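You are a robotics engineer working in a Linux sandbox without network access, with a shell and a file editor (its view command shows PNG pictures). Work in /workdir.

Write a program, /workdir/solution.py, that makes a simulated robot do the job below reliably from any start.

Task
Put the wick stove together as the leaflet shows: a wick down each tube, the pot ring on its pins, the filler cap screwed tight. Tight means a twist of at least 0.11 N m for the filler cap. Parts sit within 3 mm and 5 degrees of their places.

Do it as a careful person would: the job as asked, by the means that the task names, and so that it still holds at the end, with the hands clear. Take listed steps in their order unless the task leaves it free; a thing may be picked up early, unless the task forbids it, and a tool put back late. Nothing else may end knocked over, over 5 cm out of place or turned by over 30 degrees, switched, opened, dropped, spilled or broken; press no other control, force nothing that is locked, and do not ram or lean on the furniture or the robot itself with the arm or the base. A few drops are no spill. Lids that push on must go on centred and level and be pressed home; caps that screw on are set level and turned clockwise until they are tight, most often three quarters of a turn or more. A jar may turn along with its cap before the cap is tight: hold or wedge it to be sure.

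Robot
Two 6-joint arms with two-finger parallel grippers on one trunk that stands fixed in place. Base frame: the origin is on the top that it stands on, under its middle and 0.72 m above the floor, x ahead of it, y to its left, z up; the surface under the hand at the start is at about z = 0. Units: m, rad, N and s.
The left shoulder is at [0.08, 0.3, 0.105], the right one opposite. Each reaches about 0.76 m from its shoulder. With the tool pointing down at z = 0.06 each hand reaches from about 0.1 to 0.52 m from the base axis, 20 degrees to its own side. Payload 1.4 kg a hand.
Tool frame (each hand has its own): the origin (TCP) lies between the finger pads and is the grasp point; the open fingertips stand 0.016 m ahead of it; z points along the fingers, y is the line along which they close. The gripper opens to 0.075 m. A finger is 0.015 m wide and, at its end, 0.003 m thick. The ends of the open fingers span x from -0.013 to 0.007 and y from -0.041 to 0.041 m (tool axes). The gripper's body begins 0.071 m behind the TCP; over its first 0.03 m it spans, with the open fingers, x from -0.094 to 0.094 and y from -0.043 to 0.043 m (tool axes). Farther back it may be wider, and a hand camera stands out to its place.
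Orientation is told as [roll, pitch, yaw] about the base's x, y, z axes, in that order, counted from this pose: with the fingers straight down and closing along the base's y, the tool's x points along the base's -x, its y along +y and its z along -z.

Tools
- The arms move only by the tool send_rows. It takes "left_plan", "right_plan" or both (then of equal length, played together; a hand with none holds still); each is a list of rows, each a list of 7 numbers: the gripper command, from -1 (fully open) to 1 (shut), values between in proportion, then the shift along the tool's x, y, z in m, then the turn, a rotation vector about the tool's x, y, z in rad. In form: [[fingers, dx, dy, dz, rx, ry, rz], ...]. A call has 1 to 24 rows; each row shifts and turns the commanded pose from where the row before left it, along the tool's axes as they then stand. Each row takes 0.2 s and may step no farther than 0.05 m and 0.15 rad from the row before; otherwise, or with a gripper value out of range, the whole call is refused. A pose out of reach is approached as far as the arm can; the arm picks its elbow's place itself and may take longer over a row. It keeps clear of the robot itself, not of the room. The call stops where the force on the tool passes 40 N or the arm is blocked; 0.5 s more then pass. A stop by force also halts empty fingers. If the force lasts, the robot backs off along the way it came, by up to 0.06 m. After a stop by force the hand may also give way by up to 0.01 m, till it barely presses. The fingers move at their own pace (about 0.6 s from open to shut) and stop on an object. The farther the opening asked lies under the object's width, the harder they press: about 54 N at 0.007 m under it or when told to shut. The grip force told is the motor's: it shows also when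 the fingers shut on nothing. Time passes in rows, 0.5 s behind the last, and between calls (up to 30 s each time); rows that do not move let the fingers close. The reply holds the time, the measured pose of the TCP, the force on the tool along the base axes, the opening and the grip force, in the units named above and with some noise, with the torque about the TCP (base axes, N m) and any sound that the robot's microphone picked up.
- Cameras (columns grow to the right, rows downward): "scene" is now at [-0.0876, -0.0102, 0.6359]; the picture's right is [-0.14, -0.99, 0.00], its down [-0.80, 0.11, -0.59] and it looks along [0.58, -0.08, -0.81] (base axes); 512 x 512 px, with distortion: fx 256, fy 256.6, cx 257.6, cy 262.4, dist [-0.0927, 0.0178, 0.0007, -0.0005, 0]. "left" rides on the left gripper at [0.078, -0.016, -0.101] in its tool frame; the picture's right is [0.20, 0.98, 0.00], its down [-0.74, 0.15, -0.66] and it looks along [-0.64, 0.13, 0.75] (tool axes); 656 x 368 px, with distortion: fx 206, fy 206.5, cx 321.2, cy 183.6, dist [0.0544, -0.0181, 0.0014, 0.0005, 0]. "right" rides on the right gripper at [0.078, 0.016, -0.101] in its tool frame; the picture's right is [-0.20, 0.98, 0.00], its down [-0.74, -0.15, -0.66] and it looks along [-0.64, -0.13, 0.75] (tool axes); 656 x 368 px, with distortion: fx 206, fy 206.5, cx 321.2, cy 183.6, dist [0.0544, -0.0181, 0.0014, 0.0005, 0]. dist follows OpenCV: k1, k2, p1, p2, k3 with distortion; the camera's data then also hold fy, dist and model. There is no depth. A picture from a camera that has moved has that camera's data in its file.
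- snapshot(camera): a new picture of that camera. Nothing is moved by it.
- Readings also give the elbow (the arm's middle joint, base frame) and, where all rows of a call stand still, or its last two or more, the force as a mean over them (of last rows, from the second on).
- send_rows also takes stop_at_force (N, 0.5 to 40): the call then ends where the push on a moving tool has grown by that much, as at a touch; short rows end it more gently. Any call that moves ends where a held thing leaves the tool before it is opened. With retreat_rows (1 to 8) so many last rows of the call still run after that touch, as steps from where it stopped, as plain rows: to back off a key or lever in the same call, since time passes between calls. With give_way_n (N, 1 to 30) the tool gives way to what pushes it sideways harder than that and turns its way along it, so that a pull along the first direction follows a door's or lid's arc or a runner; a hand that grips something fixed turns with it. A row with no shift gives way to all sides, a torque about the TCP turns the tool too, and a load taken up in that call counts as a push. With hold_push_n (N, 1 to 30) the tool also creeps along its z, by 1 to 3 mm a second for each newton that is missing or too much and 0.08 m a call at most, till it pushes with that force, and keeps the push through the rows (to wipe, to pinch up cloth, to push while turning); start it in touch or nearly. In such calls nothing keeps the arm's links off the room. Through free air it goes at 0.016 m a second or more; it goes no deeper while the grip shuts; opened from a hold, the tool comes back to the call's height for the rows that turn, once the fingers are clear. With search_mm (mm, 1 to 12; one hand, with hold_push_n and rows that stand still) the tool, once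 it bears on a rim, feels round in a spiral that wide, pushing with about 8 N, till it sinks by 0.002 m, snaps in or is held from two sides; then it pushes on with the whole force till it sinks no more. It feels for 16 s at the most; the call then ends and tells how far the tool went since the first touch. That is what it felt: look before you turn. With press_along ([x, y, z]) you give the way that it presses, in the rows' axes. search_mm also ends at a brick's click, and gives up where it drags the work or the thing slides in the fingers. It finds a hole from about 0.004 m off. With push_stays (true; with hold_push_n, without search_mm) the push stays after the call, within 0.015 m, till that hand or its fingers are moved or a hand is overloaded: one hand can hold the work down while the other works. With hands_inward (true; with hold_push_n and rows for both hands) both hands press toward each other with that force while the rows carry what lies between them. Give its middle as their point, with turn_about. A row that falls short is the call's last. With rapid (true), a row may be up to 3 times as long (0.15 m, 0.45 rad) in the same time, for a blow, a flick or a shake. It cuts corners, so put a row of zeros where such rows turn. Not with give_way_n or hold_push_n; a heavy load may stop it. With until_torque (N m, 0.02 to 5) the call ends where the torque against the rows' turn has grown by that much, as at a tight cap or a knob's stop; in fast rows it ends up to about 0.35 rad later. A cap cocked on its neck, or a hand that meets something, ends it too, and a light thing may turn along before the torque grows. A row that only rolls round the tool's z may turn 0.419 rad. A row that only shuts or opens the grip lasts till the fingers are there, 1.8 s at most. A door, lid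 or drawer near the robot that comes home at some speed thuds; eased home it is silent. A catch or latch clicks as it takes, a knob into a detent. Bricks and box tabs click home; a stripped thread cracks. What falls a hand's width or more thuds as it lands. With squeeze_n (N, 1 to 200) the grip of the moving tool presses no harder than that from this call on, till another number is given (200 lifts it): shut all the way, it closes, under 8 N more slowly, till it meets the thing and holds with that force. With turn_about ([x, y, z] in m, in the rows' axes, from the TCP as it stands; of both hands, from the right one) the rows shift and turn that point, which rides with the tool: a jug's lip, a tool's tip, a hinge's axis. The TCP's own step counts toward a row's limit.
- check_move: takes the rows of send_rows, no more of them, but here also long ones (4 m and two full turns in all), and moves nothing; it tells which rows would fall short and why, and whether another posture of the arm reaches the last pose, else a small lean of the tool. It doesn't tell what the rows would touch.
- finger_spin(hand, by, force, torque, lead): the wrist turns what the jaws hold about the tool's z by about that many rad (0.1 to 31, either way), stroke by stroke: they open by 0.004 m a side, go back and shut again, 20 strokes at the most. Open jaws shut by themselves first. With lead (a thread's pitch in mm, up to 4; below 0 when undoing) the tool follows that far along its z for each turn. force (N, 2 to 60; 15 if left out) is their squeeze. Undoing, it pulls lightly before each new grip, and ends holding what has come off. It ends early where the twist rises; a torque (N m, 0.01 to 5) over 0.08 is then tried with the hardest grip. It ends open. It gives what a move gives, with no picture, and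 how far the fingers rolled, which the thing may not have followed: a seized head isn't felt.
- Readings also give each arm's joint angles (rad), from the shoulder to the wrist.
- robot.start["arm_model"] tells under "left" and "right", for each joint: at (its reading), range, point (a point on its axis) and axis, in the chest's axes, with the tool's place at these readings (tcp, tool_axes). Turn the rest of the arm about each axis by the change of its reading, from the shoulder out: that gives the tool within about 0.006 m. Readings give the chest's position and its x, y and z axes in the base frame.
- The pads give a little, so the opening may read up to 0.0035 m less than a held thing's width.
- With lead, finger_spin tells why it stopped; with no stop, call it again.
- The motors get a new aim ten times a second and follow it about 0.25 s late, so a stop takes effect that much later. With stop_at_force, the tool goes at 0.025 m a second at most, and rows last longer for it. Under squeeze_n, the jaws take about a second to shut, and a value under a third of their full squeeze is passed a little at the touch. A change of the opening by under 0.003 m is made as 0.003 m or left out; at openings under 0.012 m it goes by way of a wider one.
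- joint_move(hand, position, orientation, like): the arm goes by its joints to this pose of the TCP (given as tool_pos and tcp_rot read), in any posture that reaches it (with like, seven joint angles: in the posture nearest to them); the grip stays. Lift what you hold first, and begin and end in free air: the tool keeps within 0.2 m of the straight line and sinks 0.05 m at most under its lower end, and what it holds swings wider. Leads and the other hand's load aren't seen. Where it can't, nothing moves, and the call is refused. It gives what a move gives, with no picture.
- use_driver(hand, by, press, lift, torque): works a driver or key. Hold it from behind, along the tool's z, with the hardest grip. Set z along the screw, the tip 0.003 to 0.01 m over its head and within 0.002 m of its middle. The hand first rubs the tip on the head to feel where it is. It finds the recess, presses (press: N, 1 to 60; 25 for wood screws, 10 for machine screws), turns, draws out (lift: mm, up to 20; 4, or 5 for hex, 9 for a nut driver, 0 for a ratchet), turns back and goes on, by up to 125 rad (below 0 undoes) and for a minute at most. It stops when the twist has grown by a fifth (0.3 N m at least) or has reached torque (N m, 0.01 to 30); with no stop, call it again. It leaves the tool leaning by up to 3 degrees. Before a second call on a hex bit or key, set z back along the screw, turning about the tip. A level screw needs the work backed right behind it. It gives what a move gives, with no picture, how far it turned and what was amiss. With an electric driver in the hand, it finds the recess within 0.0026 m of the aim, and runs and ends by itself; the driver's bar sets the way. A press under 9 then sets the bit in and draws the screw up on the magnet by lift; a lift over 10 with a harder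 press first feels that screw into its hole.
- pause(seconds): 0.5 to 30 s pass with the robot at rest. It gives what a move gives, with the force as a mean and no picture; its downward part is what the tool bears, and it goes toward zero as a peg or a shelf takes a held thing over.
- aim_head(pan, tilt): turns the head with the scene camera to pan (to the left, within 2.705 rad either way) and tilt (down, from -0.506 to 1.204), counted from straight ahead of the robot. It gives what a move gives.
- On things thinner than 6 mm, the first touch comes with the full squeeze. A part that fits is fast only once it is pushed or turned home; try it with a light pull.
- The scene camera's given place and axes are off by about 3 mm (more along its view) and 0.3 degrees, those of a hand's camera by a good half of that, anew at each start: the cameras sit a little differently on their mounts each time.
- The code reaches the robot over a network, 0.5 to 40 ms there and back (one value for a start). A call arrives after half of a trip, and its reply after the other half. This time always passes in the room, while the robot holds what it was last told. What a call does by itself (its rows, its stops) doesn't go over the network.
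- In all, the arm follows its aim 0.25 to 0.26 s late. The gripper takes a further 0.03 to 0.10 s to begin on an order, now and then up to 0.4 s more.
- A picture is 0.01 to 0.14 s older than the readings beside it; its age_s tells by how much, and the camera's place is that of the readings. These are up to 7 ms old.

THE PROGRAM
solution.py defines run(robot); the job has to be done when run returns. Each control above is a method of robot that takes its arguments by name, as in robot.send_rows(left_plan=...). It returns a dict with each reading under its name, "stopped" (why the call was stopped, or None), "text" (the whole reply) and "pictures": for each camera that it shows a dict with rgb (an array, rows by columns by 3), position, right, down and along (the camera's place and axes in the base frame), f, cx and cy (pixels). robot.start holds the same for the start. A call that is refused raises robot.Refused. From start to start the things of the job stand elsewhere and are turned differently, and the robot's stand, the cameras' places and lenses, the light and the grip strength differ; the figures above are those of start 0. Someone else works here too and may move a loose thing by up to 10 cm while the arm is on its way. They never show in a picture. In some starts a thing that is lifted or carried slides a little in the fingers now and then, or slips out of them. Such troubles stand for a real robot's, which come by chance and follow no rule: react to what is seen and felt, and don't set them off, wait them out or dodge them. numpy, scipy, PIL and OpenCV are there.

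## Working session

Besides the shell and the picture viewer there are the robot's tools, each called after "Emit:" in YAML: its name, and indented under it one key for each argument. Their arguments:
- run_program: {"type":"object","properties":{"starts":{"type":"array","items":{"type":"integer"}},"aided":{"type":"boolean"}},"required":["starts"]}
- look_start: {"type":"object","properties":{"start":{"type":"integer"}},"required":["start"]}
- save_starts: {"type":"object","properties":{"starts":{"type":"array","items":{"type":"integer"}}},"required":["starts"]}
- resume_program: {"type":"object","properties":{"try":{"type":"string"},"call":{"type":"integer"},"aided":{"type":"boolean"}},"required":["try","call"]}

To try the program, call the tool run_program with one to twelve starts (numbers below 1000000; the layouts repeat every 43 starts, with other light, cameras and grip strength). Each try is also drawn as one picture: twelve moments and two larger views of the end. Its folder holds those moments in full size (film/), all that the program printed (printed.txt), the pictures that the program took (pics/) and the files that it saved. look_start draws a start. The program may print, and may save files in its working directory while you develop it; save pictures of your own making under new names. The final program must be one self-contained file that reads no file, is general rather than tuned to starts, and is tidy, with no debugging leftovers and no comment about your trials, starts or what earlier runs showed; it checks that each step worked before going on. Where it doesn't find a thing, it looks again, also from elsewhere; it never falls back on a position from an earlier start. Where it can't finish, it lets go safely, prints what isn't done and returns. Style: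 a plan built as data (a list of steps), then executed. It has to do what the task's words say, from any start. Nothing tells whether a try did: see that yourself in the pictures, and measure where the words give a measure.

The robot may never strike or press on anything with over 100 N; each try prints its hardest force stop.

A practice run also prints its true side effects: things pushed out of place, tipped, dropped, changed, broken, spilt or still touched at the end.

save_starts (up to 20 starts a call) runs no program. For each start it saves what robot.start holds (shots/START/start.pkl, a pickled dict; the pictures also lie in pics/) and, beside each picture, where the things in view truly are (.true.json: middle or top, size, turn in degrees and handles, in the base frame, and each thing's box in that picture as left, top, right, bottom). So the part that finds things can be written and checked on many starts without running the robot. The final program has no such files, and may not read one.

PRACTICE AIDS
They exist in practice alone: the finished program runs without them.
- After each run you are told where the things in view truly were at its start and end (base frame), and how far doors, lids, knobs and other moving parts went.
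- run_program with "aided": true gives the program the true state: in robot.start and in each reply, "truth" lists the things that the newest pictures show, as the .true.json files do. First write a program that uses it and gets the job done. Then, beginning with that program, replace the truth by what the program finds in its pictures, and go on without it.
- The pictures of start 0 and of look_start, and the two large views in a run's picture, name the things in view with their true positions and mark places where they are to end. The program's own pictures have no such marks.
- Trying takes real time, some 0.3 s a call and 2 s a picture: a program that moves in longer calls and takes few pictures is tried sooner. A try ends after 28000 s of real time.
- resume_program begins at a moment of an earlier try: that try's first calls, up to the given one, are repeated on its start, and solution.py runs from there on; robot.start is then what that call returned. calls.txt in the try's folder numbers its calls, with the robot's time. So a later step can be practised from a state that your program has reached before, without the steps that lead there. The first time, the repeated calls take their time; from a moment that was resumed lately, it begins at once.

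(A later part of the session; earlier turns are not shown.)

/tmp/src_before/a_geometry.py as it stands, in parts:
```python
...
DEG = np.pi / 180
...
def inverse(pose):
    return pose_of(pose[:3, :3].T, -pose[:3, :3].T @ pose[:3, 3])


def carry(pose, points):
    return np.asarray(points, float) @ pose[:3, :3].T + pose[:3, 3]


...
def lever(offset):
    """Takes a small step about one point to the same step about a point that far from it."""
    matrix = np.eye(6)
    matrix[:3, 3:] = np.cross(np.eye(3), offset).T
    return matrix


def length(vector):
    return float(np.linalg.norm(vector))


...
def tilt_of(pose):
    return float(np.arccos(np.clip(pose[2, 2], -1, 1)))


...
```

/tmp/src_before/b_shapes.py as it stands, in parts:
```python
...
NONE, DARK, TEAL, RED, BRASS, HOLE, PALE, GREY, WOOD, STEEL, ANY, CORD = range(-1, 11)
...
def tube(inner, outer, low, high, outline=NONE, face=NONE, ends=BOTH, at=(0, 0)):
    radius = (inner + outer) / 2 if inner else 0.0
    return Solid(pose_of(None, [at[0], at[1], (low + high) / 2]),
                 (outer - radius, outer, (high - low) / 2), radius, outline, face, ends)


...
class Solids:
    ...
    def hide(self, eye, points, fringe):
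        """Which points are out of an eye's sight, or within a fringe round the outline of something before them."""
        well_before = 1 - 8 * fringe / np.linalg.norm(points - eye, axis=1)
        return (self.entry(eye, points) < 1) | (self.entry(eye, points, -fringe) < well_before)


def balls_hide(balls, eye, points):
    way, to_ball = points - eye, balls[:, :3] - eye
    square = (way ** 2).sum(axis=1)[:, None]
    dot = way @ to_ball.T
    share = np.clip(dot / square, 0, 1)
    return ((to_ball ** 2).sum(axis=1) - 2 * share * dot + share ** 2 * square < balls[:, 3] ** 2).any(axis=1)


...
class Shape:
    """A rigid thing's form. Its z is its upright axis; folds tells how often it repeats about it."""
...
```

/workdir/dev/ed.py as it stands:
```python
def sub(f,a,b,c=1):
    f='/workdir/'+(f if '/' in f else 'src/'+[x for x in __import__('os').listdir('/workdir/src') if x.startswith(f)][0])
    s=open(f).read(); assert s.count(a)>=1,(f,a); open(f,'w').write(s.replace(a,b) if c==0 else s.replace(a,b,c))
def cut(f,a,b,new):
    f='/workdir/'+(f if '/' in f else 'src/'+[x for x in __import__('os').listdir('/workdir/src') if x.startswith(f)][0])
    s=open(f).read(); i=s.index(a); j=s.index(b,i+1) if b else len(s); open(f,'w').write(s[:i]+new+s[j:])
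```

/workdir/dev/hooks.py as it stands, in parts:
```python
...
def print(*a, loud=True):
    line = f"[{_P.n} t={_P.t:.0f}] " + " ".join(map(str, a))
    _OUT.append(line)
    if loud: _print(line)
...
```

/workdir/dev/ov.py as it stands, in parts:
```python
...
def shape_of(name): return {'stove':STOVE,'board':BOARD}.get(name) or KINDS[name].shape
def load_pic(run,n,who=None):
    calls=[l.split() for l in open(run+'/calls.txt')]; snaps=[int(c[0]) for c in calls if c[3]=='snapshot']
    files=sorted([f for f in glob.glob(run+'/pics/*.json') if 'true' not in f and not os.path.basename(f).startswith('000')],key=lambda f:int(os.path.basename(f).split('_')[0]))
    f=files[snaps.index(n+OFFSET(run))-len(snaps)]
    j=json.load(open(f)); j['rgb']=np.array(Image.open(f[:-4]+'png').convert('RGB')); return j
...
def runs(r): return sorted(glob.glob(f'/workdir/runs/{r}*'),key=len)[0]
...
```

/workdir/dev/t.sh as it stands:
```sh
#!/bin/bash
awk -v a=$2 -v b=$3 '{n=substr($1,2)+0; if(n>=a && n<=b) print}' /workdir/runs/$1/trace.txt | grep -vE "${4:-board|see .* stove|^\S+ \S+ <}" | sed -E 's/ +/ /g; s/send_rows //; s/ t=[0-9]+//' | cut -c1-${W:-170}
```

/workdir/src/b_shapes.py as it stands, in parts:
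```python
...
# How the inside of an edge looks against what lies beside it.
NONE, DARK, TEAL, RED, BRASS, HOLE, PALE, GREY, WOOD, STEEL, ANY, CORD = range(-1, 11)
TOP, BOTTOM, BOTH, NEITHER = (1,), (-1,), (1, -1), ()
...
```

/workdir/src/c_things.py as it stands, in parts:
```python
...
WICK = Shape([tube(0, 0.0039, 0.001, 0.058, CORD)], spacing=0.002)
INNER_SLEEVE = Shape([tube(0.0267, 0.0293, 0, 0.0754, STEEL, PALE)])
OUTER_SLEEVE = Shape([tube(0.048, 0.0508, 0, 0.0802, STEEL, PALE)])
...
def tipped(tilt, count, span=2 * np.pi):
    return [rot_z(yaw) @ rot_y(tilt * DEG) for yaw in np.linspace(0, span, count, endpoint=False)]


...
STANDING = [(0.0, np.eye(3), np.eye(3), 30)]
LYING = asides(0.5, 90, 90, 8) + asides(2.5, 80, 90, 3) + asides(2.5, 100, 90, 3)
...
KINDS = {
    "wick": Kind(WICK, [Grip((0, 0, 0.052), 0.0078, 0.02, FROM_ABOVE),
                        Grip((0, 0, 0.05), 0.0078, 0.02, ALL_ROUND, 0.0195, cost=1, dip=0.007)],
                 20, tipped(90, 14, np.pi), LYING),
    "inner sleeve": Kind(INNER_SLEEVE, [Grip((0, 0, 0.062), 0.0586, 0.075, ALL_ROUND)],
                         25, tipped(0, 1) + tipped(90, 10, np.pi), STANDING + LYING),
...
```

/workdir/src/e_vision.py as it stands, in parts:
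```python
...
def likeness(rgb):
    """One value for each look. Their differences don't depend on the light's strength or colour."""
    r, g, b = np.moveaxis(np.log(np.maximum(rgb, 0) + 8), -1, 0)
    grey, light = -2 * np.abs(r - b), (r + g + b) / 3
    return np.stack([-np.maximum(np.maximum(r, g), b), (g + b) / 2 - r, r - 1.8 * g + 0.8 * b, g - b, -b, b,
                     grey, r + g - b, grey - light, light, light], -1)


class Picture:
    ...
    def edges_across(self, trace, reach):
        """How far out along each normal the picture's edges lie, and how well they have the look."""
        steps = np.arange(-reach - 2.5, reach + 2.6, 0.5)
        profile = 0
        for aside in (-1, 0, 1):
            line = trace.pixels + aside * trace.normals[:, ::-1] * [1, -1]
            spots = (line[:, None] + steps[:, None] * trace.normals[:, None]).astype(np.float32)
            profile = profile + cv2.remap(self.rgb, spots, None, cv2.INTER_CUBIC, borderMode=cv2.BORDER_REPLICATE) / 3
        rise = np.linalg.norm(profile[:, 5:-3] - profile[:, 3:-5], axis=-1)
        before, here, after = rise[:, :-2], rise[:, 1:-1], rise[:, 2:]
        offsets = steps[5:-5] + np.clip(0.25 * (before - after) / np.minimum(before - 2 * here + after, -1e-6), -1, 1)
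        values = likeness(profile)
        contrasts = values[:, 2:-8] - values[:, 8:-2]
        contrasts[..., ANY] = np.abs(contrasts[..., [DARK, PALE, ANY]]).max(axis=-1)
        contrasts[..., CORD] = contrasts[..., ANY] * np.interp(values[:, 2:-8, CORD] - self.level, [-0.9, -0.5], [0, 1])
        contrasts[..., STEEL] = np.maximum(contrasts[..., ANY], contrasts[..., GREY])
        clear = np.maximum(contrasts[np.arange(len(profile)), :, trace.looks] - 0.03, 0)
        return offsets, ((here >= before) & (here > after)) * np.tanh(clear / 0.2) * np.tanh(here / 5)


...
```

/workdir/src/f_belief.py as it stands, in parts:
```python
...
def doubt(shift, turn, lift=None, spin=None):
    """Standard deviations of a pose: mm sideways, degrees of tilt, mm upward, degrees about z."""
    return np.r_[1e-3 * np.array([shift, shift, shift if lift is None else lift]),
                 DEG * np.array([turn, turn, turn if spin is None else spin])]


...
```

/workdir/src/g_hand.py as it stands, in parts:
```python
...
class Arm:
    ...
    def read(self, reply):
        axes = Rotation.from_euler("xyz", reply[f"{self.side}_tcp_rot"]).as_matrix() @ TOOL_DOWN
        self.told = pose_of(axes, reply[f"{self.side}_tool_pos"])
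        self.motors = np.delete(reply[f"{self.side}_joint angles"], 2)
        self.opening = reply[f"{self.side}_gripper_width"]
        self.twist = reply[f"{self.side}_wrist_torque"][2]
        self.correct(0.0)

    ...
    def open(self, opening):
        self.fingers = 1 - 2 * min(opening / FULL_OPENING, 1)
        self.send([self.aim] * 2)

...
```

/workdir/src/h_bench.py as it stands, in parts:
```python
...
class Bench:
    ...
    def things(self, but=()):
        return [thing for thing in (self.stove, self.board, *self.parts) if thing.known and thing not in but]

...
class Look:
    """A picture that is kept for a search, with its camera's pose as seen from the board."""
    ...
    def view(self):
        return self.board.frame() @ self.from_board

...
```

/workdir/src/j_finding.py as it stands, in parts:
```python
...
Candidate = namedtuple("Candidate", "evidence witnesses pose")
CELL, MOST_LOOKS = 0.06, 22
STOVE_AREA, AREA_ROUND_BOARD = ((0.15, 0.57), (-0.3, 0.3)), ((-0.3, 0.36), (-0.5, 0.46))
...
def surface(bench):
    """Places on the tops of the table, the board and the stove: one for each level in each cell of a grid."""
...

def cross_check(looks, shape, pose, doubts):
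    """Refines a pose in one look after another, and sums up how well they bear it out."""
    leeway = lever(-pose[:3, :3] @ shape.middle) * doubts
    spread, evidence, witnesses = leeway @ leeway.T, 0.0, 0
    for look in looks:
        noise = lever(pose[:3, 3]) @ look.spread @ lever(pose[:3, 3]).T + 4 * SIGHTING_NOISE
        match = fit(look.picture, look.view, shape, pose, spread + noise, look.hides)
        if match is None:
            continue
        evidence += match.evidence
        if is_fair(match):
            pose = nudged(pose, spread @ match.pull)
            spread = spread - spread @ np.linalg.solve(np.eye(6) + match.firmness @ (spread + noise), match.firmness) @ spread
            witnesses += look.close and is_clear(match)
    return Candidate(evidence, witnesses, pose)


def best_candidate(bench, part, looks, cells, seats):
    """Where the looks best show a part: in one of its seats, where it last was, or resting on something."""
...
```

View /workdir/view/a.png

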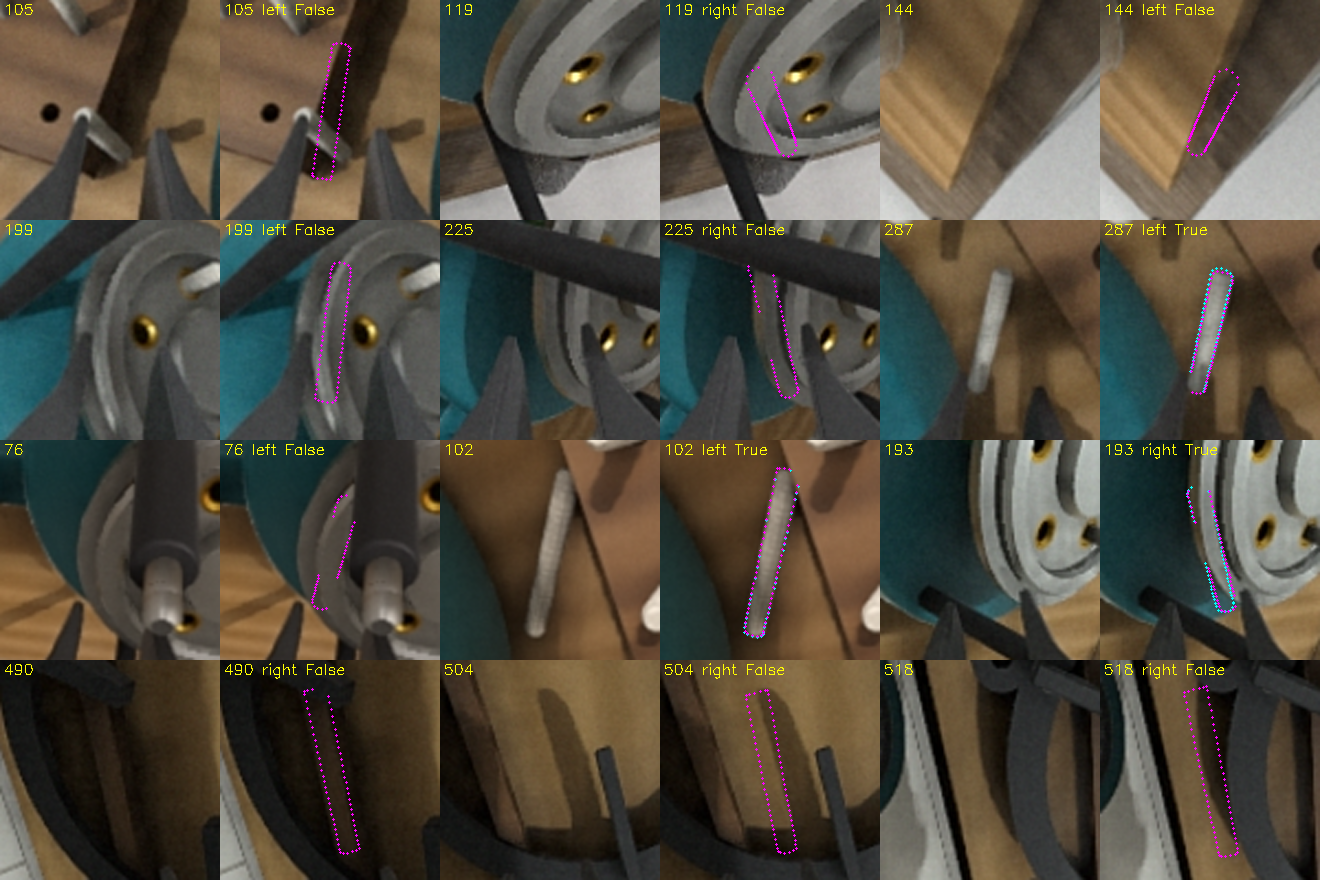

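```bash
mkdir -p /tmp/x && cd /workdir/dev && cat > refind.py <<'E'
"""refind.py RUN name FROM TO : replays the search's candidates on the pictures of a run"""
from ov import *
class FT:
    def __init__(s,n,f): s.name=n; s.f=f; s.shape=shape_of(n); s.known=True; s.kind=KINDS.get(n)
    def frame(s): return s.f
    def middle(s): return carry(s.f,s.shape.middle)
class FB:
    solids=Bench.solids; things=Bench.things
def refind(r,name,a,b,quiet=False):
    run=runs(r); L=[l for l in pickle.load(open(run+'/log.pkl','rb')) if l['name']=='board' and a<=l['n']<=b]
    ts=[FT(*x) for x in L[-1]['all']]; bench=FB(); bench.stove,bench.board,bench.parts=ts[0],ts[1],ts[2:]
    first=[FT(*x) for x in L[0]['all']][2:]
    tr=[o for l in L if l['truth'] for o in l['truth'] if name in o['name']]; last={o['name']:o for o in tr}
    same=[t for t in first if t.name==name]
    part=max(same,key=lambda t:min([length(t.middle()-o['centre']) for o in last.values()]+[9])) if same else FT(name,np.eye(4))
    bench.parts=[t for t in first if t is not part]; part.known=False
    rest=[o for o in last.values() if all(length(t.middle()-o['centre'])>0.012 for t in bench.parts if t.name==name)]
    print(r,name,a,b,'truth',[(o['centre'],o['tilt']) for o in rest])
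    cells=surface(bench); looks=[]
    for l in L:
        k=Look.__new__(Look); k.picture=Picture(load_pic(run,l['n'])); k.board=bench.board; k.close=l['who']!='scene'; k.leads={}
        k.from_board=inverse(l['frame'])@l['cam']; k.spread=lever(-l['cam'][:3,3]*0-bench.board.f[:3,3])@np.diag(doubt(0.7,0.15)**2)@lever(-bench.board.f[:3,3]).T
        eye=k.view[:3,3]; bl=l['balls']; bl=bl[np.linalg.norm(bl[:,:3]-eye,axis=1)>bl[:,3]+0.015]+[0,0,0,0.0015]; S=bench.solids()
        k.hides=lambda P,eye=eye,bl=bl,S=S:S.hide(eye,P,0.0015)|balls_hide(bl,eye,P)
        looks.append(k); t=time.time(); c=best_candidate(bench,part,looks,cells,[])
        if c.pose is None: print('  ',l['n'],l['who'],'-'); continue
        m=carry(c.pose,part.shape.middle); d=min([length(m-o['centre']) for o in rest]+[9]); ok=c.witnesses>=2 and c.evidence>8
        if ok or not quiet: print('  ',l['n'],l['who'],f"ev {c.evidence:.0f} wit {c.witnesses} at {m.round(3)} tilt {tilt_of(c.pose)/DEG:.0f} off {d*1000:.0f} {time.time()-t:.0f}s",('FOUND' if d<0.008 else 'PHANTOM') if ok else '',flush=True)
        if ok: return
if __name__=='__main__':
    for x in sys.argv[2:]:
        r,a,b=x.split(':'); refind('026_start'+r if '_' not in r else r,sys.argv[1],int(a),int(b),os.environ.get('Q'))
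E
time python3 refind.py wick 87:94:115 87:120:140 107:64:93 107:173:190 107:475:500 96:217:250 2>&1 | cut -c1-150
```

```text
026_start87 wick 94 115 truth [([0.36, 0.07, 0.022], 0), ([0.628, -0.19, 0.133], 0)]
   96 left ev 9 wit 1 at [0.306 0.232 0.044] tilt 89 off 172 1s 
   98 left ev 24 wit 1 at [0.302 0.232 0.049] tilt 96 off 174 1s 
   100 left ev 19 wit 1 at [0.324 0.031 0.111] tilt 98 off 104 2s 
   105 left ev 19 wit 1 at [0.322 0.03  0.111] tilt 98 off 104 1s 
   110 left ev 28 wit 2 at [0.324 0.033 0.113] tilt 97 off 104 2s PHANTOM
026_start87 wick 120 140 truth [([0.296, 0.226, 0.044], 0), ([0.36, 0.07, 0.022], 0), ([0.628, -0.19, 0.133], 0)]
   122 right ev 13 wit 1 at [0.294 0.018 0.116] tilt 126 off 126 1s 
   124 right ev 19 wit 1 at [0.295 0.018 0.113] tilt 124 off 123 1s 
   126 left ev 15 wit 1 at [0.313 0.016 0.112] tilt 92 off 116 2s 
   127 scene ev 14 wit 1 at [0.312 0.016 0.112] tilt 94 off 115 3s 
   129 left ev 15 wit 1 at [0.295 0.018 0.114] tilt 123 off 124 1s 
   131 left ev 14 wit 1 at [0.294 0.018 0.112] tilt 123 off 123 2s 
   133 right ev 23 wit 1 at [0.295 0.018 0.114] tilt 122 off 124 2s 
   135 right ev 21 wit 1 at [0.296 0.017 0.113] tilt 124 off 123 2s 
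   137 left ev 26 wit 1 at [0.295 0.017 0.114] tilt 121 off 125 2s 
   139 left ev 26 wit 1 at [0.295 0.017 0.115] tilt 121 off 125 2s 
026_start107 wick 64 93 truth [([0.31, 0.02, 0.022], 0), ([0.578, -0.24, 0.133], 0)]
   66 left ev 11 wit 1 at [ 0.304 -0.005  0.111] tilt 83 off 93 1s 
   68 left ev 9 wit 1 at [ 0.265 -0.027  0.111] tilt 86 off 110 1s 
   70 right ev 15 wit 1 at [ 0.302 -0.002  0.114] tilt 103 off 95 1s 
   72 right ev 15 wit 2 at [ 0.264 -0.027  0.108] tilt 94 off 108 1s PHANTOM
026_start107 wick 173 190 truth [([0.31, 0.02, 0.022], 0), ([0.578, -0.24, 0.133], 0)]
   175 left ev 12 wit 1 at [ 0.243 -0.006  0.12 ] tilt 85 off 122 1s 
   177 left ev 12 wit 1 at [ 0.249 -0.003  0.122] tilt 78 off 120 1s 
   179 right ev 21 wit 1 at [ 0.254 -0.036  0.107] tilt 87 off 116 1s 
   181 left ev 20 wit 1 at [ 0.255 -0.039  0.112] tilt 97 off 120 2s 
   183 right ev 23 wit 1 at [ 0.255 -0.041  0.112] tilt 99 off 122 2s 
   185 left ev 21 wit 1 at [ 0.263 -0.044  0.114] tilt 101 off 121 2s 
   188 left ev 19 wit 1 at [ 0.254 -0.041  0.112] tilt 99 off 122 2s 
026_start107 wick 475 500 truth [([0.31, 0.02, 0.022], 0), ([0.578, -0.24, 0.133], 0)]
   477 left ev 1 wit 0 at [ 0.309 -0.007  0.109] tilt 86 off 91 0s 
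   478 scene ev 3 wit 0 at [ 0.149 -0.435  0.002] tilt 86 off 483 2s 
   480 left ev 15 wit 1 at [ 0.309 -0.007  0.109] tilt 89 off 91 1s 
   482 left ev 17 wit 1 at [0.294 0.007 0.119] tilt 95 off 99 1s 
   485 right ev 27 wit 2 at [ 0.414 -0.282  0.032] tilt 89 off 198 2s PHANTOM
026_start96 wick 217 250 truth [([0.31, -0.08, 0.022], 0), ([0.578, -0.34, 0.133], 0)]
   219 right -
   220 scene -
   222 right ev 4 wit 0 at [0.256 0.087 0.043] tilt 89 off 177 1s 
   226 left ev 6 wit 1 at [ 0.3   -0.103  0.116] tilt 97 off 97 1s 
   228 right ev 18 wit 1 at [ 0.312 -0.092  0.114] tilt 88 off 92 1s 
   230 right ev 20 wit 1 at [ 0.311 -0.092  0.115] tilt 86 off 93 2s 
   232 left ev 20 wit 1 at [ 0.311 -0.093  0.114] tilt 86 off 93 2s 
   234 left ev 19 wit 1 at [ 0.311 -0.093  0.114] tilt 86 off 93 1s 
   236 right ev 21 wit 1 at [ 0.313 -0.092  0.113] tilt 87 off 92 1s 
   238 right ev 17 wit 2 at [ 0.312 -0.093  0.113] tilt 88 off 92 2s PHANTOM
real	1m2.105s
user	1m41.496s
sys	0m0.460s
```

```bash
cd /workdir/dev && cat > /tmp/e.py <<'E'
from ed import *
sub('c_','''INNER_SLEEVE = Shape(''','''LOOSE_WICK = Shape([tube(0, 0.0039, 0.001, 0.058, PALE)], spacing=0.002)
INNER_SLEEVE = Shape(''')
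sub('c_','20, tipped(90, 14, np.pi), LYING)','20, tipped(0, 1) + tipped(90, 14, np.pi), STANDING + LYING)')
sub('j_','''def cross_check(looks, shape, pose, doubts):
    """Refines a pose in one look after another, and sums up how well they bear it out."""''','''def cross_check(looks, shape, pose, doubts):
    """Refines a pose in one look after another, and sums up how well they bear it out.

    Any pale streak is a little like a loose wick, so that has to fit better than other things."""''')
sub('j_','''        evidence += match.evidence
''','''        if shape is LOOSE_WICK:
            match = match._replace(score=match.score - STREAKS, evidence=match.evidence - STREAKS * match.extent)
        evidence += match.evidence
''')
sub('j_','CELL, MOST_LOOKS = 0.06, 22','CELL, MOST_LOOKS, STREAKS = 0.06, 22, 0.2')
sub('j_','''    for look in looks:
        if part not in look.leads:''','''    shape = LOOSE_WICK if shape is WICK else shape
    for look in looks:
        if part not in look.leads:''')
E
PYTHONPATH=. python3 /tmp/e.py; python3 - <<'E'
import re
t=open('refind.py').read()
t=t.replace("tr=[o for l in L if l['truth'] for o in l['truth'] if name in o['name']]","tr=[o for l in L if l['truth'] for o in l['truth'] if name in o['name'] and (name!='wick' or max(o['size'])<0.07)]")
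open('refind.py','w').write(t)
E
python3 - <<'E'
import pickle
for s,a,b in ((87,94,225),(87,276,290),(107,64,100),(107,173,357),(107,475,549),(96,116,137),(96,217,350),(102,78,84)):
    L=pickle.load(open(f'/workdir/runs/026_start{s}/log.pkl','rb')); seen={}
    for l in L:
        if a<=l['n']<=b and l['truth']:
            for o in l['truth']:
                if 'wick' in o['name'] and max(o['size'])<0.07: seen.setdefault((o['name'],tuple(round(x,2) for x in o['centre']),o['tilt']),[]).append(l['n'])
    print(s,a,b,[(k,sorted(set(v))[:6]) for k,v in seen.items() if k[2]>3 or abs(k[1][2]-0.094)>0.01])
E
time python3 refind.py wick 87:94:140 87:276:290 107:64:100 107:173:290 107:475:549 96:116:137 96:217:350 102:78:84 2>&1 | cut -c1-150 | grep -E 'truth|FOUND|PHANTOM| off [0-9] '
```

```text
87 94 225 [(('waxed wick', (0.34, 0.29, 0.04), 0), [94, 96, 98, 100, 105, 106]), (('waxed wick', (0.38, 0.29, 0.04), 0), [94, 96, 98, 100, 105, 106]), (('waxed wick', (0.3, 0.23, 0.04), 0), [94, 96, 98, 100, 105, 106]), (('waxed wick', (0.34, 0.26, 0.04), 0), [94, 96, 98, 100, 105, 106]), (('waxed wick', (0.38, 0.26, 0.04), 0), [94, 96, 98, 100, 105, 106])]
87 276 290 [(('waxed wick', (0.38, 0.29, 0.04), 0), [277, 279, 281, 283, 287, 289]), (('waxed wick', (0.3, 0.23, 0.04), 0), [277, 279, 281, 283, 287, 289]), (('waxed wick', (0.35, 0.19, 0.02), 90), [277, 279, 281, 283, 287, 289]), (('waxed wick', (0.38, 0.26, 0.04), 0), [277, 279, 281, 283, 287, 289])]
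107 64 100 [(('waxed wick', (0.27, 0.16, 0.02), 90), [64, 66, 68, 70, 72, 76]), (('waxed wick', (0.29, 0.24, 0.04), 0), [64, 66, 68, 70, 72, 76]), (('waxed wick', (0.33, 0.24, 0.04), 0), [64, 66, 72, 76, 77, 79]), (('waxed wick', (0.25, 0.2, 0.04), 0), [64, 66, 68, 70, 72, 76]), (('waxed wick', (0.29, 0.2, 0.04), 0), [64, 66, 68, 72, 76, 77]), (('waxed wick', (0.33, 0.2, 0.04), 0), [64, 66, 68, 72, 76, 77])]
107 173 357 [(('waxed wick', (0.3, 0.05, 0.09), 180), [173, 175, 177, 179, 181, 183]), (('waxed wick', (0.29, 0.24, 0.04), 0), [173, 175, 177, 179, 181, 183]), (('waxed wick', (0.33, 0.24, 0.04), 0), [173, 175, 177, 179, 181, 183]), (('waxed wick', (0.29, 0.17, 0.04), 0), [173, 175, 177, 179, 181, 183]), (('waxed wick', (0.29, 0.2, 0.04), 0), [173, 175, 177, 179, 181, 183]), (('waxed wick', (0.33, 0.2, 0.04), 0), [173, 175, 177, 179, 181, 183])]
107 475 549 [(('waxed wick', (0.3, 0.05, 0.09), 180), [475, 477, 478, 480, 482, 485]), (('waxed wick', (0.31, 0.14, 0.02), 90), [475, 477, 478, 480, 482, 498]), (('waxed wick', (0.29, 0.17, 0.04), 0), [475, 477, 478, 480, 482, 485]), (('waxed wick', (0.33, 0.2, 0.04), 0), [475, 477, 478, 480, 482, 485])]
96 116 137 [(('waxed wick', (0.29, 0.06, 0.02), 90), [117, 119, 121, 122, 124, 126]), (('waxed wick', (0.33, 0.14, 0.04), 0), [117, 119, 121, 122, 124, 126]), (('waxed wick', (0.29, 0.1, 0.04), 0), [117, 119, 121, 122, 124, 126]), (('waxed wick', (0.33, 0.1, 0.04), 0), [117, 119, 121, 122, 124, 126])]
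96 217 350 [(('waxed wick', (0.23, -0.05, 0.09), 180), [217, 219, 220, 222, 226, 228]), (('waxed wick', (0.33, 0.14, 0.04), 0), [217, 222, 226, 228, 230, 232]), (('waxed wick', (0.37, -0.0, 0.02), 90), [217, 219, 220, 226, 228, 230]), (('waxed wick', (0.33, 0.1, 0.04), 0), [217, 219, 220, 222, 226, 228])]
102 78 84 [(('waxed wick', (0.34, 0.2, 0.04), 0), [79]), (('waxed wick', (0.38, 0.2, 0.04), 0), [79]), (('waxed wick', (0.34, 0.02, 0.11), 101), [79, 81, 83]), (('waxed wick', (0.34, 0.15, 0.04), 0), [79])]
026_start87 wick 94 140 truth [([0.296, 0.226, 0.044], 0)]
   96 left ev 8 wit 1 at [0.3   0.231 0.047] tilt 11 off 7 1s 
   98 left ev 27 wit 2 at [0.296 0.231 0.047] tilt 3 off 5 1s FOUND
026_start87 wick 276 290 truth []
   283 left ev 29 wit 2 at [0.298 0.23  0.044] tilt 1 off 9000 1s PHANTOM
026_start107 wick 64 100 truth []
   86 left ev 17 wit 2 at [0.274 0.157 0.02 ] tilt 90 off 9000 2s PHANTOM
026_start107 wick 173 290 truth []
   185 left ev 20 wit 3 at [0.294 0.17  0.044] tilt 1 off 9000 2s PHANTOM
026_start107 wick 475 549 truth []
   485 right ev 25 wit 2 at [ 0.411 -0.281  0.034] tilt 92 off 9000 2s PHANTOM
026_start96 wick 116 137 truth []
   121 left ev 33 wit 2 at [0.289 0.054 0.02 ] tilt 87 off 9000 1s PHANTOM
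026_start96 wick 217 350 truth []
   236 right ev 23 wit 2 at [ 0.414 -0.381  0.028] tilt 89 off 9000 1s PHANTOM
026_start102 wick 78 84 truth [([0.339, 0.019, 0.114], 101)]
   81 left ev 21 wit 1 at [0.344 0.016 0.113] tilt 80 off 6 1s 
   83 left ev 34 wit 2 at [0.343 0.017 0.114] tilt 78 off 4 1s FOUND
real	0m56.824s
user	1m31.902s
sys	0m0.483s
```

```bash
cd /workdir/dev && cat > /tmp/e.py <<'E'
from ed import *
sub('b_','NONE, DARK, TEAL, RED, BRASS, HOLE, PALE, GREY, WOOD, STEEL, ANY, CORD = range(-1, 11)','NONE, DARK, TEAL, RED, BRASS, HOLE, PALE, GREY, WHITE, WOOD, STEEL, ANY, CORD = range(-1, 12)')
sub('c_','0.058, PALE)]','0.058, WHITE)]')
sub('e_','grey, r + g - b, grey - light','grey, (b + grey) / 2, r + g - b, grey - light')
sub('e_','''        contrasts[..., STEEL] =''','''        contrasts[..., WHITE] = contrasts[..., PALE] * np.interp(values[:, 2:-8, GREY], [-1.3, -0.9], [0, 1])
        contrasts[..., STEEL] =''')
E
PYTHONPATH=. python3 /tmp/e.py; python3 - <<'E'
t=open('refind.py').read()
t=t.replace("last={o['name']:o for o in tr}","last={tuple(np.round(o['centre'],2)):o for o in tr}")
open('refind.py','w').write(t)
E
time python3 refind.py wick 87:94:140 87:276:290 107:64:100 107:173:290 107:475:549 96:116:137 96:217:350 102:78:84 2>&1 | cut -c1-150 | grep -E 'truth|FOUND|PHANTOM| off [0-9] '
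```

```text
026_start87 wick 94 140 truth [([0.296, 0.226, 0.044], 0)]
   96 left ev 9 wit 1 at [0.297 0.231 0.044] tilt 2 off 5 1s 
   98 left ev 27 wit 2 at [0.296 0.231 0.047] tilt 3 off 5 1s FOUND
026_start87 wick 276 290 truth [([0.296, 0.226, 0.044], 0), ([0.354, 0.192, 0.019], 90)]
   281 left ev 20 wit 1 at [0.295 0.231 0.048] tilt 3 off 7 1s 
   283 left ev 29 wit 2 at [0.297 0.231 0.045] tilt 1 off 5 1s FOUND
026_start107 wick 64 100 truth [([0.273, 0.158, 0.019], 90)]
   81 left ev 6 wit 0 at [0.274 0.158 0.019] tilt 91 off 1 2s 
   83 left ev 6 wit 0 at [0.274 0.158 0.019] tilt 91 off 1 2s 
   84 scene ev 11 wit 0 at [0.274 0.158 0.02 ] tilt 91 off 1 3s 
   86 left ev 17 wit 2 at [0.274 0.157 0.02 ] tilt 90 off 2 2s FOUND
026_start107 wick 173 290 truth [([0.293, 0.17, 0.044], 0)]
   185 left ev 20 wit 3 at [0.294 0.17  0.044] tilt 1 off 1 2s FOUND
026_start107 wick 475 549 truth [([0.313, 0.14, 0.019], 90), ([0.293, 0.17, 0.044], 0)]
   482 left ev 13 wit 1 at [0.295 0.171 0.044] tilt 4 off 3 2s 
   485 right ev 15 wit 1 at [0.295 0.171 0.044] tilt 4 off 3 2s 
   490 right ev 15 wit 1 at [0.295 0.171 0.044] tilt 5 off 3 2s 
   494 right ev 15 wit 1 at [0.295 0.171 0.044] tilt 4 off 3 2s 
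   495 scene ev 15 wit 1 at [0.295 0.171 0.044] tilt 4 off 3 3s 
   498 left ev 16 wit 0 at [0.295 0.17  0.043] tilt 2 off 2 2s 
   500 right ev 17 wit 0 at [0.295 0.17  0.043] tilt 2 off 2 2s 
   504 right ev 18 wit 0 at [0.295 0.17  0.043] tilt 1 off 2 2s 
   508 right ev 18 wit 0 at [0.295 0.17  0.043] tilt 2 off 2 2s 
   510 left ev 17 wit 0 at [0.295 0.17  0.043] tilt 2 off 2 2s 
   513 right ev 18 wit 0 at [0.295 0.17  0.043] tilt 1 off 2 2s 
   518 right ev 18 wit 0 at [0.295 0.17  0.043] tilt 2 off 2 2s 
   522 right ev 17 wit 0 at [0.295 0.17  0.043] tilt 1 off 2 2s 
   524 right ev 17 wit 1 at [0.295 0.171 0.044] tilt 4 off 3 3s 
   526 left ev 17 wit 1 at [0.295 0.171 0.044] tilt 4 off 3 3s 
   527 scene ev 21 wit 1 at [0.296 0.171 0.044] tilt 5 off 3 4s 
   530 right ev 21 wit 1 at [0.296 0.171 0.044] tilt 5 off 3 3s 
   532 right ev 26 wit 2 at [0.296 0.171 0.044] tilt 5 off 3 3s FOUND
026_start96 wick 116 137 truth [([0.288, 0.056, 0.019], 90)]
   119 left ev 15 wit 1 at [0.289 0.054 0.021] tilt 87 off 3 1s 
   121 left ev 33 wit 2 at [0.289 0.054 0.019] tilt 87 off 2 1s FOUND
026_start96 wick 217 350 truth [([0.367, -0.003, 0.019], 90)]
   226 left ev 11 wit 1 at [ 0.369 -0.008  0.018] tilt 89 off 6 2s 
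   228 right ev 11 wit 1 at [ 0.369 -0.008  0.018] tilt 89 off 6 1s 
   230 right ev 10 wit 1 at [ 0.369 -0.008  0.018] tilt 89 off 6 2s 
   232 left ev 11 wit 1 at [ 0.369 -0.008  0.018] tilt 89 off 6 2s 
   234 left ev 11 wit 1 at [ 0.369 -0.008  0.018] tilt 89 off 6 2s 
   236 right ev 11 wit 1 at [ 0.369 -0.008  0.018] tilt 89 off 6 2s 
   238 right ev 10 wit 1 at [ 0.369 -0.008  0.018] tilt 89 off 6 2s 
   240 right ev 11 wit 1 at [ 0.369 -0.008  0.018] tilt 89 off 6 2s 
   242 left ev 13 wit 1 at [ 0.369 -0.008  0.018] tilt 89 off 5 2s 
   245 left ev 16 wit 1 at [ 0.368 -0.005  0.021] tilt 89 off 3 2s 
   248 left ev 22 wit 2 at [ 0.368 -0.005  0.022] tilt 87 off 3 2s FOUND
026_start102 wick 78 84 truth [([0.339, 0.019, 0.114], 101)]
   81 left ev 21 wit 1 at [0.344 0.016 0.114] tilt 80 off 6 1s 
   83 left ev 34 wit 2 at [0.343 0.017 0.114] tilt 78 off 4 1s FOUND
real	1m44.636s
user	2m56.439s
sys	0m0.675s
```

```bash
cd /workdir/dev && RAW=1 C=6 O=220 S=110 python3 ov.py 026_start96 spreader 725 744 754 764 776 788; W=200 ./t.sh 026_start96 776 860 'board|see .* stove|^\S+ \S+ <|send_rows|post_watch' | head -50
```

```text
[776] see left flame spreader: False 0.24/70 0.32/71 moved 0.0mm 0.0deg
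[776] setback: the flame spreader isn't where it was
[776] > recover 
[777] > fit_part flame spreader flame spreader
[777] > find 
[777] candidate flame spreader: ev 0 wit 0 at [0.292 0.271 0.028] tilt 142 looks 0
[780] candidate flame spreader: ev 21 wit 1 at [0.296 0.273 0.025] tilt 146 looks 1
[782] candidate flame spreader: ev 61 wit 2 at [0.293 0.273 0.028] tilt 145 looks 2
[782] off_seat flame spreader: side 347.5 up -137.1 tilt 144.8
[782] > park left
[783] move flame spreader right cost 22.1 lean -100 grip (0, 0, 0.0073) from [0.293 0.273 0.028] tilt 145
[783] > take flame spreader 
[784] > park left 
[788] see right flame spreader: True 0.37/87 0.38/87 moved 2.6mm 0.3deg | err [-1. 0.7 0.5] tilt 145/145 z [-0.004, 0.064]
[790] see right flame spreader: True 0.46/91 0.42/70 moved 1.3mm 0.6deg | err [-0.5 1.1 0.2] tilt 145/145 z [-0.004, 0.064]
[795] see right flame spreader: True 0.70/78 0.73/78 moved 1.8mm 0.8deg | err [ 3.4 0.4 -0.3] tilt 145/145 z [0.032, 0.101]
[795] > lay_down right 
[795] > park left
[800] see right flame spreader: True 0.68/78 0.70/79 moved 0.6mm 0.2deg | err [-0. -0.2 -2.7] tilt 67/67 z [0.048, 0.138]
[802] see right flame spreader: True 0.61/79 0.62/79 moved 0.2mm 0.0deg | err [-0.1 -0.6 -3.2] tilt 65/66 z [0.018, 0.108]
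[803] > let_go right
[805] > find 
[805] candidate flame spreader: ev 0 wit 0 at [ 0.228 -0.331 0.044] tilt 65 looks 0
[808] candidate flame spreader: ev 23 wit 1 at [ 0.22 -0.355 0.023] tilt 175 looks 1
[810] candidate flame spreader: ev 30 wit 2 at [ 0.219 -0.361 0.027] tilt 4 looks 2
[811] move flame spreader right cost 3.0 lean 40 grip (0, 0, 0.02) from [ 0.219 -0.361 0.027] tilt 4
[811] > take flame spreader 
[815] see right flame spreader: True 0.72/94 0.74/95 moved 1.2mm 3.1deg | err [ 1.5 0.2 -0.6] tilt 0/0 z [0.015, 0.04]
[817] see right flame spreader: True 0.61/93 0.62/93 moved 0.4mm 0.2deg | err [ 1.6 0.4 -0.7] tilt 0/0 z [0.015, 0.04]
[822] see right flame spreader: True 0.42/69 0.44/66 moved 1.6mm 0.9deg | err [2.8 0.6 0.7] tilt 1/0 z [0.06, 0.086]
[822] > set_down flame spreader flame spreader 
[824] see right flame spreader: True 0.61/70 0.58/69 moved 0.3mm 0.5deg | err [ 3. 0.8 -0.2] tilt 2/2 z [0.2, 0.227]
[825] see left flame spreader: True 0.41/65 moved 3.2mm 0.4deg | err [0.8 0.4 0.8] tilt 2/2 z [0.2, 0.227]
[827] see right flame spreader: True 0.60/69 0.58/70 moved 0.2mm 0.1deg | err [0.4 0.5 1. ] tilt 1/0 z [0.187, 0.213]
[828] see left flame spreader: True 0.53/63 moved 0.5mm 0.1deg | err [0. 0.5 1.1] tilt 1/0 z [0.187, 0.213]
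[830] see right flame spreader: True 0.60/69 0.46/70 moved 0.1mm 0.1deg | err [ 0.5 -0.3 1. ] tilt 0/0 z [0.182, 0.208]
[831] see left flame spreader: True 0.46/64 moved 0.3mm 0.0deg | err [ 0.2 -0.2 1. ] tilt 0/0 z [0.182, 0.208]
[831] off_seat flame spreader: side 1.2 up 8.0 tilt 0.1
[836] see right flame spreader: True 0.61/69 0.58/70 moved 0.1mm 0.0deg | err [ 0.9 -0. 0.8] tilt 0/1 z [0.185, 0.211]
[837] see left flame spreader: True 0.47/63 moved 0.2mm 0.1deg | err [ 0.6 -0. 0.8] tilt 0/1 z [0.185, 0.211]
[837] off_seat flame spreader: side 1.1 up 10.8 tilt 0.2
[841] see right flame spreader: True 0.63/69 0.62/70 moved 0.1mm 0.1deg | err [ 0.9 -0.1 1.1] tilt 0/1 z [0.183, 0.209]
[842] see left flame spreader: True 0.42/63 moved 0.3mm 0.0deg | err [ 0.6 -0. 1.1] tilt 0/1 z [0.183, 0.209]
[842] off_seat flame spreader: side 0.5 up 9.0 tilt 0.1
[843] off_seat flame spreader: side 0.7 up -1.6 tilt 0.2
[843] off_seat flame spreader: side 0.7 up -1.6 tilt 0.2
[843] > let_go right
[845] > confirm flame spreader flame spreader
[846] see left flame spreader: True 0.58/70 0.61/69 moved 1.1mm 3.1deg | err [ 0.3 -0.6 1.4] tilt 3/0 z [0.173, 0.198]
[847] see right flame spreader: True 0.56/80 0.68/80 moved 1.7mm 3.4deg | err [ 1. -0.4 -0.1] tilt 1/0 z [0.173, 0.198]
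```

View /workdir/view/a.png

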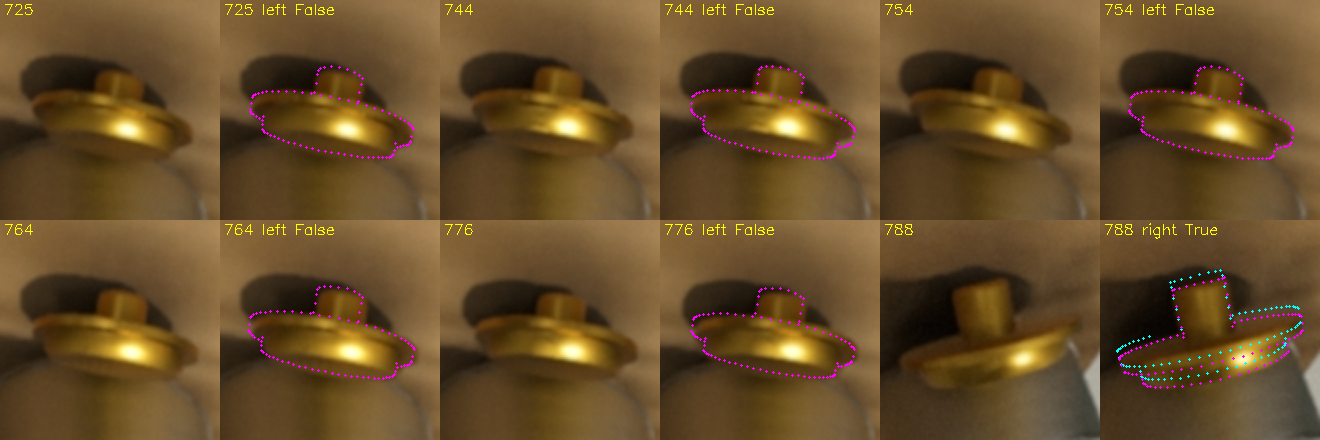

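```bash
cd /workdir && W=180 dev/t.sh 026_start107 690 735 'board|see .* stove|^\S+ \S+ <|post_watch' | head -70; echo; W=180 dev/t.sh 026_start107 829 895 'board|see .* stove|^\S+ \S+ <|post_watch|send_rows' | head -50
```

```text
[690] left rows=4 p=[0.2917 0.4284 0.0448] F=[-0.5, 0.0, 0.3] T=[0.04, 0.0, 0.02] w=0.0573 g=21.2 {'squeeze_n': 25} 
[691] left rows=8 p=[0.2945 0.4288 0.105 ] F=[-0.4, -0.1, -1.0] T=[0.06, -0.07, 0.01] w=0.0573 g=20.6 
[692] see left inner sleeve: True 0.76/90 0.76/90 moved 0.9mm 1.8deg | err [-1.2 -0.4 0.4] tilt 90/90 z [0.07, 0.137]
[692] > set_down inner sleeve inner sleeve 
[693] left rows=24 p=[0.3461 0.1299 0.2168] F=[3.4, -0.5, 1.7] T=[0.04, 0.11, 0.08] w=0.0573 g=21.1 
[694] left rows=17 p=[0.2548 0.0289 0.2126] F=[-1.8, 0.8, -1.4] T=[0.0, -0.04, 0.0] w=0.0573 g=20.8 
[695] see left inner sleeve: True 0.39/123 0.51/87 moved 8.9mm 2.9deg | err [ 1.4 -2.5 11.3] tilt 2/2 z [0.132, 0.21]
[696] see right inner sleeve: False 0.27/63 moved 0.0mm 0.0deg
[697] left rows=5 p=[0.2595 0.0273 0.1936] F=[1.7, 0.0, 1.7] T=[0.02, 0.05, -0.04] w=0.0573 g=21.0 
[698] see left inner sleeve: True 0.54/88 0.62/84 moved 0.6mm 0.3deg | err [ 0.9 -3.9 11. ] tilt 1/3 z [0.113, 0.191]
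[699] see right inner sleeve: False 0.19/104 moved 0.0mm 0.0deg
[700] left rows=3 p=[0.2602 0.0256 0.1932] F=[-0.3, 0.6, 2.7] T=[-0.02, 0.08, 0.04] w=0.0573 g=21.0 
[701] see left inner sleeve: True 0.62/84 0.60/84 moved 0.3mm 0.5deg | err [ 1. -3.5 10.7] tilt 1/2 z [0.113, 0.19]
[702] see right inner sleeve: False 0.19/103 moved 0.0mm 0.0deg
[702] off_seat inner sleeve: side 4.0 up 18.9 tilt 1.3
[703] left rows=3 p=[0.2601 0.0251 0.1927] F=[0.3, 1.4, 3.8] T=[0.04, 0.07, 0.02] w=0.0573 g=21.1 
[704] left rows=3 p=[0.2594 0.0235 0.1841] F=[-0.9, 0.0, 3.9] T=[-0.05, -0.01, -0.03] w=0.0573 g=20.5 
[705] left rows=3 p=[0.2594 0.026 0.1842] F=[1.0, -2.9, 3.0] T=[-0.11, 0.0, 0.04] w=0.0573 g=20.8 
[706] left rows=3 p=[0.2594 0.0264 0.1841] F=[-0.2, -3.0, 0.4] T=[-0.17, -0.02, 0.08] w=0.0573 g=21.3 
[707] see left inner sleeve: True 0.43/86 0.62/84 moved 6.7mm 2.9deg | err [ 1. -4.5 16.3] tilt 4/1 z [0.105, 0.181]
[708] see right inner sleeve: False 0.20/101 moved 0.0mm 0.0deg
[708] off_seat inner sleeve: side 6.8 up 15.5 tilt 3.5
[709] left rows=4 p=[0.2607 0.0254 0.1838] F=[-0.1, -1.0, 0.6] T=[-0.23, -0.1, 0.0] w=0.0573 g=21.0 
[710] left rows=3 p=[0.2609 0.027 0.1834] F=[-0.2, -2.3, 1.7] T=[-0.17, -0.16, -0.05] w=0.0577 g=21.3 
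[711] left rows=3 p=[0.2612 0.0275 0.1832] F=[-0.4, -2.7, 2.1] T=[-0.16, -0.21, 0.01] w=0.0577 g=21.2 
[712] left rows=3 p=[0.2588 0.0284 0.1847] F=[1.5, -1.4, 1.3] T=[0.01, 0.02, 0.02] w=0.0577 g=21.4 
[712] setback: something is in the way of the left hand
[712] > recover 
[713] > fit_part inner sleeve inner sleeve
[714] see left inner sleeve: True 0.45/118 0.42/116 moved 0.9mm 0.1deg | err [ 1.5 -4.3 16.4] tilt 3/2 z [0.105, 0.182]
[715] right rows=22 p=[ 0.165 -0.0768 0.1709] F=[0.4, -0.5, 1.2] T=[-0.04, -0.03, -0.04] w=0.0201 g=0.1 
[715] > set_down inner sleeve inner sleeve 
[716] left rows=3 p=[0.2581 0.0288 0.1914] F=[1.7, -1.4, -0.5] T=[-0.15, -0.1, -0.06] w=0.0577 g=20.9 
[717] left rows=17 p=[0.2491 0.022 0.2007] F=[0.2, -0.4, 2.0] T=[0.06, 0.1, -0.04] w=0.0577 g=21.5 
[718] see left inner sleeve: False 0.24/120 0.25/120 moved 0.0mm 0.0deg
[719] see right inner sleeve: False 0.27/60 moved 0.0mm 0.0deg
[720] right rows=24 p=[ 0.3834 -0.0447 0.1669] F=[-0.4, -1.4, -0.9] T=[-0.01, 0.0, 0.01] w=0.0201 g=0.0 
[721] see right inner sleeve: False 0.20/62 moved 0.0mm 0.0deg
[722] see left inner sleeve: False 0.23/119 0.25/116 moved 0.0mm 0.0deg
[723] right rows=9 p=[ 0.3302 -0.096 0.1159] F=[0.5, -0.4, 0.9] T=[-0.01, -0.05, 0.01] w=0.0201 g=0.0 
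[724] see right inner sleeve: False 0.19/61 moved 0.0mm 0.0deg
[725] see left inner sleeve: False 0.24/120 0.27/117 moved 0.0mm 0.0deg
[726] right rows=19 p=[ 0.3522 -0.0672 0.2143] F=[-1.6, 0.0, -0.7] T=[-0.02, 0.01, 0.03] w=0.0201 g=0.2 
[727] see right inner sleeve: False 0.25/55 moved 0.0mm 0.0deg
[728] see left inner sleeve: False 0.24/120 0.25/120 moved 0.0mm 0.0deg
[728] setback: the inner sleeve isn't to be seen in the hand
[728] > recover 
[729] > fit_part inner sleeve inner sleeve
[730] see left inner sleeve: True 0.29/130 0.59/66 moved 17.6mm 11.5deg | err [ 6.2 0.1 -0.6] tilt 12/2 z [0.121, 0.199]
[730] > put_aside left 
[730] > lay_down left 
[730] > park right
[731] right rows=24 p=[ 0.35 -0.2954 0.2192] F=[0.5, -0.6, 0.4] T=[0.05, -0.01, 0.04] w=0.0201 g=0.1 
[732] right rows=1 p=[ 0.35 -0.2953 0.2192] F=[0.3, -0.2, 1.6] T=[0.04, 0.0, 0.01] w=0.0201 g=0.0 
[733] left rows=3 p=[0.2489 0.0209 0.2135] F=[-0.5, 1.8, -0.6] T=[-0.03, -0.01, 0.0] w=0.0577 g=21.4 
[734] left rows=24 p=[0.389 0.1431 0.1433] F=[2.9, -2.1, 0.9] T=[-0.02, -0.04, 0.01] w=0.0577 g=21.0 
[735] see left inner sleeve: True 0.56/66 0.54/66 moved 0.0mm 0.5deg | err [ 5.4 -0.7 0.5] tilt 2/9 z [0.059, 0.144]

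[829] setback: dev drop
[829] > recover 
[831] > review 
[831] > find 
[831] candidate wind shield: ev 0 wit 0 at [0.474 0.275 0.142] tilt 4 looks 0
[833] candidate wind shield: ev 107 wit 1 at [0.474 0.334 0.043] tilt 0 looks 1
[835] candidate wind shield: ev 229 wit 2 at [0.474 0.335 0.043] tilt 0 looks 2
[837] see left inner sleeve: True 0.41/50 0.65/28 moved 1.3mm 2.2deg | err [ 2.7 -1. -0.7] tilt 2/0 z [0.105, 0.18]
[837] see left flame spreader: True 0.65/54 0.65/52 moved 0.3mm 0.2deg | err [0.8 0.7 0.5] tilt 2/0 z [0.173, 0.198]
[839] see right inner sleeve: True 0.37/64 0.40/66 moved 4.5mm 2.4deg | err [-1. 0.3 -4.5] tilt 1/0 z [0.105, 0.18]
[839] see right flame spreader: True 0.60/81 0.66/80 moved 0.4mm 0.3deg | err [0.8 0.8 0.6] tilt 2/0 z [0.173, 0.198]
[839] off_seat inner sleeve: side 1.2 up -5.6 tilt 0.7
[839] > find 
[839] candidate inner sleeve: ev 0 wit 0 at [0.265 0.028 0.138] tilt 1 looks 0
[841] candidate inner sleeve: ev 10 wit 1 at [0.27 0.027 0.143] tilt 1 looks 1
[844] candidate inner sleeve: ev 7 wit 0 at [0.265 0.028 0.137] tilt 2 looks 2
[846] candidate inner sleeve: ev 21 wit 1 at [0.265 0.028 0.142] tilt 0 looks 3
[847] candidate inner sleeve: ev 27 wit 1 at [0.266 0.03 0.143] tilt 2 looks 4
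[849] candidate inner sleeve: ev 26 wit 1 at [0.268 0.032 0.144] tilt 5 looks 5
[852] candidate inner sleeve: ev 25 wit 2 at [0.267 0.033 0.142] tilt 2 looks 6
[852] off_seat inner sleeve: side 4.9 up -1.8 tilt 1.9
[852] off_seat flame spreader: side 0.6 up -1.4 tilt 1.6
[852] > fit_part inner sleeve inner sleeve
[852] > find 
[852] candidate inner sleeve: ev 0 wit 0 at [0.267 0.033 0.142] tilt 2 looks 0
[854] candidate inner sleeve: ev 9 wit 0 at [0.234 0.026 0.137] tilt 95 looks 1
[856] candidate inner sleeve: ev 32 wit 1 at [ 0.227 -0.012 0.137] tilt 90 looks 2
[859] candidate inner sleeve: ev 14 wit 1 at [ 0.227 -0.012 0.137] tilt 90 looks 3
[861] candidate inner sleeve: ev 26 wit 1 at [0.268 0.025 0.144] tilt 2 looks 4
[863] candidate inner sleeve: ev 27 wit 2 at [0.267 0.031 0.143] tilt 2 looks 5
[863] off_seat inner sleeve: side 3.1 up -0.7 tilt 1.7
[863] > confirm inner sleeve inner sleeve
[864] see left inner sleeve: True 0.37/55 0.51/53 moved 5.8mm 0.4deg | err [ 1. -4. -0.3] tilt 0/0 z [0.105, 0.18]
[865] see right inner sleeve: True 0.38/64 0.36/76 moved 0.8mm 0.2deg | err [ 0.5 -3.6 -0.4] tilt 0/0 z [0.105, 0.18]
[865] off_seat inner sleeve: side 4.7 up -1.3 tilt 0.2
[865] > find 
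[865] candidate inner sleeve: ev 0 wit 0 at [0.267 0.024 0.143] tilt 0 looks 0
[867] candidate inner sleeve: ev 10 wit 1 at [ 0.396 -0.259 0.053] tilt 91 looks 1
[869] candidate inner sleeve: ev 9 wit 0 at [0.259 0.015 0.137] tilt 83 looks 2
[871] candidate inner sleeve: ev 25 wit 1 at [0.262 0.04 0.143] tilt 1 looks 3
[874] candidate inner sleeve: ev 17 wit 1 at [0.262 0.04 0.143] tilt 1 looks 4
[875] candidate inner sleeve: ev 16 wit 1 at [0.262 0.04 0.143] tilt 1 looks 5
[877] candidate inner sleeve: ev 16 wit 1 at [0.262 0.04 0.143] tilt 1 looks 6
[879] candidate inner sleeve: ev 12 wit 1 at [0.262 0.04 0.143] tilt 1 looks 7
[882] candidate inner sleeve: ev 23 wit 1 at [0.268 0.024 0.145] tilt 1 looks 8
[885] candidate inner sleeve: ev 22 wit 1 at [0.266 0.034 0.143] tilt 1 looks 9
[887] candidate inner sleeve: ev 12 wit 1 at [0.262 0.04 0.143] tilt 1 looks 10
[889] candidate inner sleeve: ev 18 wit 1 at [0.266 0.029 0.142] tilt 1 looks 11
[891] candidate inner sleeve: ev 38 wit 2 at [0.267 0.025 0.146] tilt 1 looks 12
[891] off_seat inner sleeve: side 4.4 up 2.1 tilt 1.4
```

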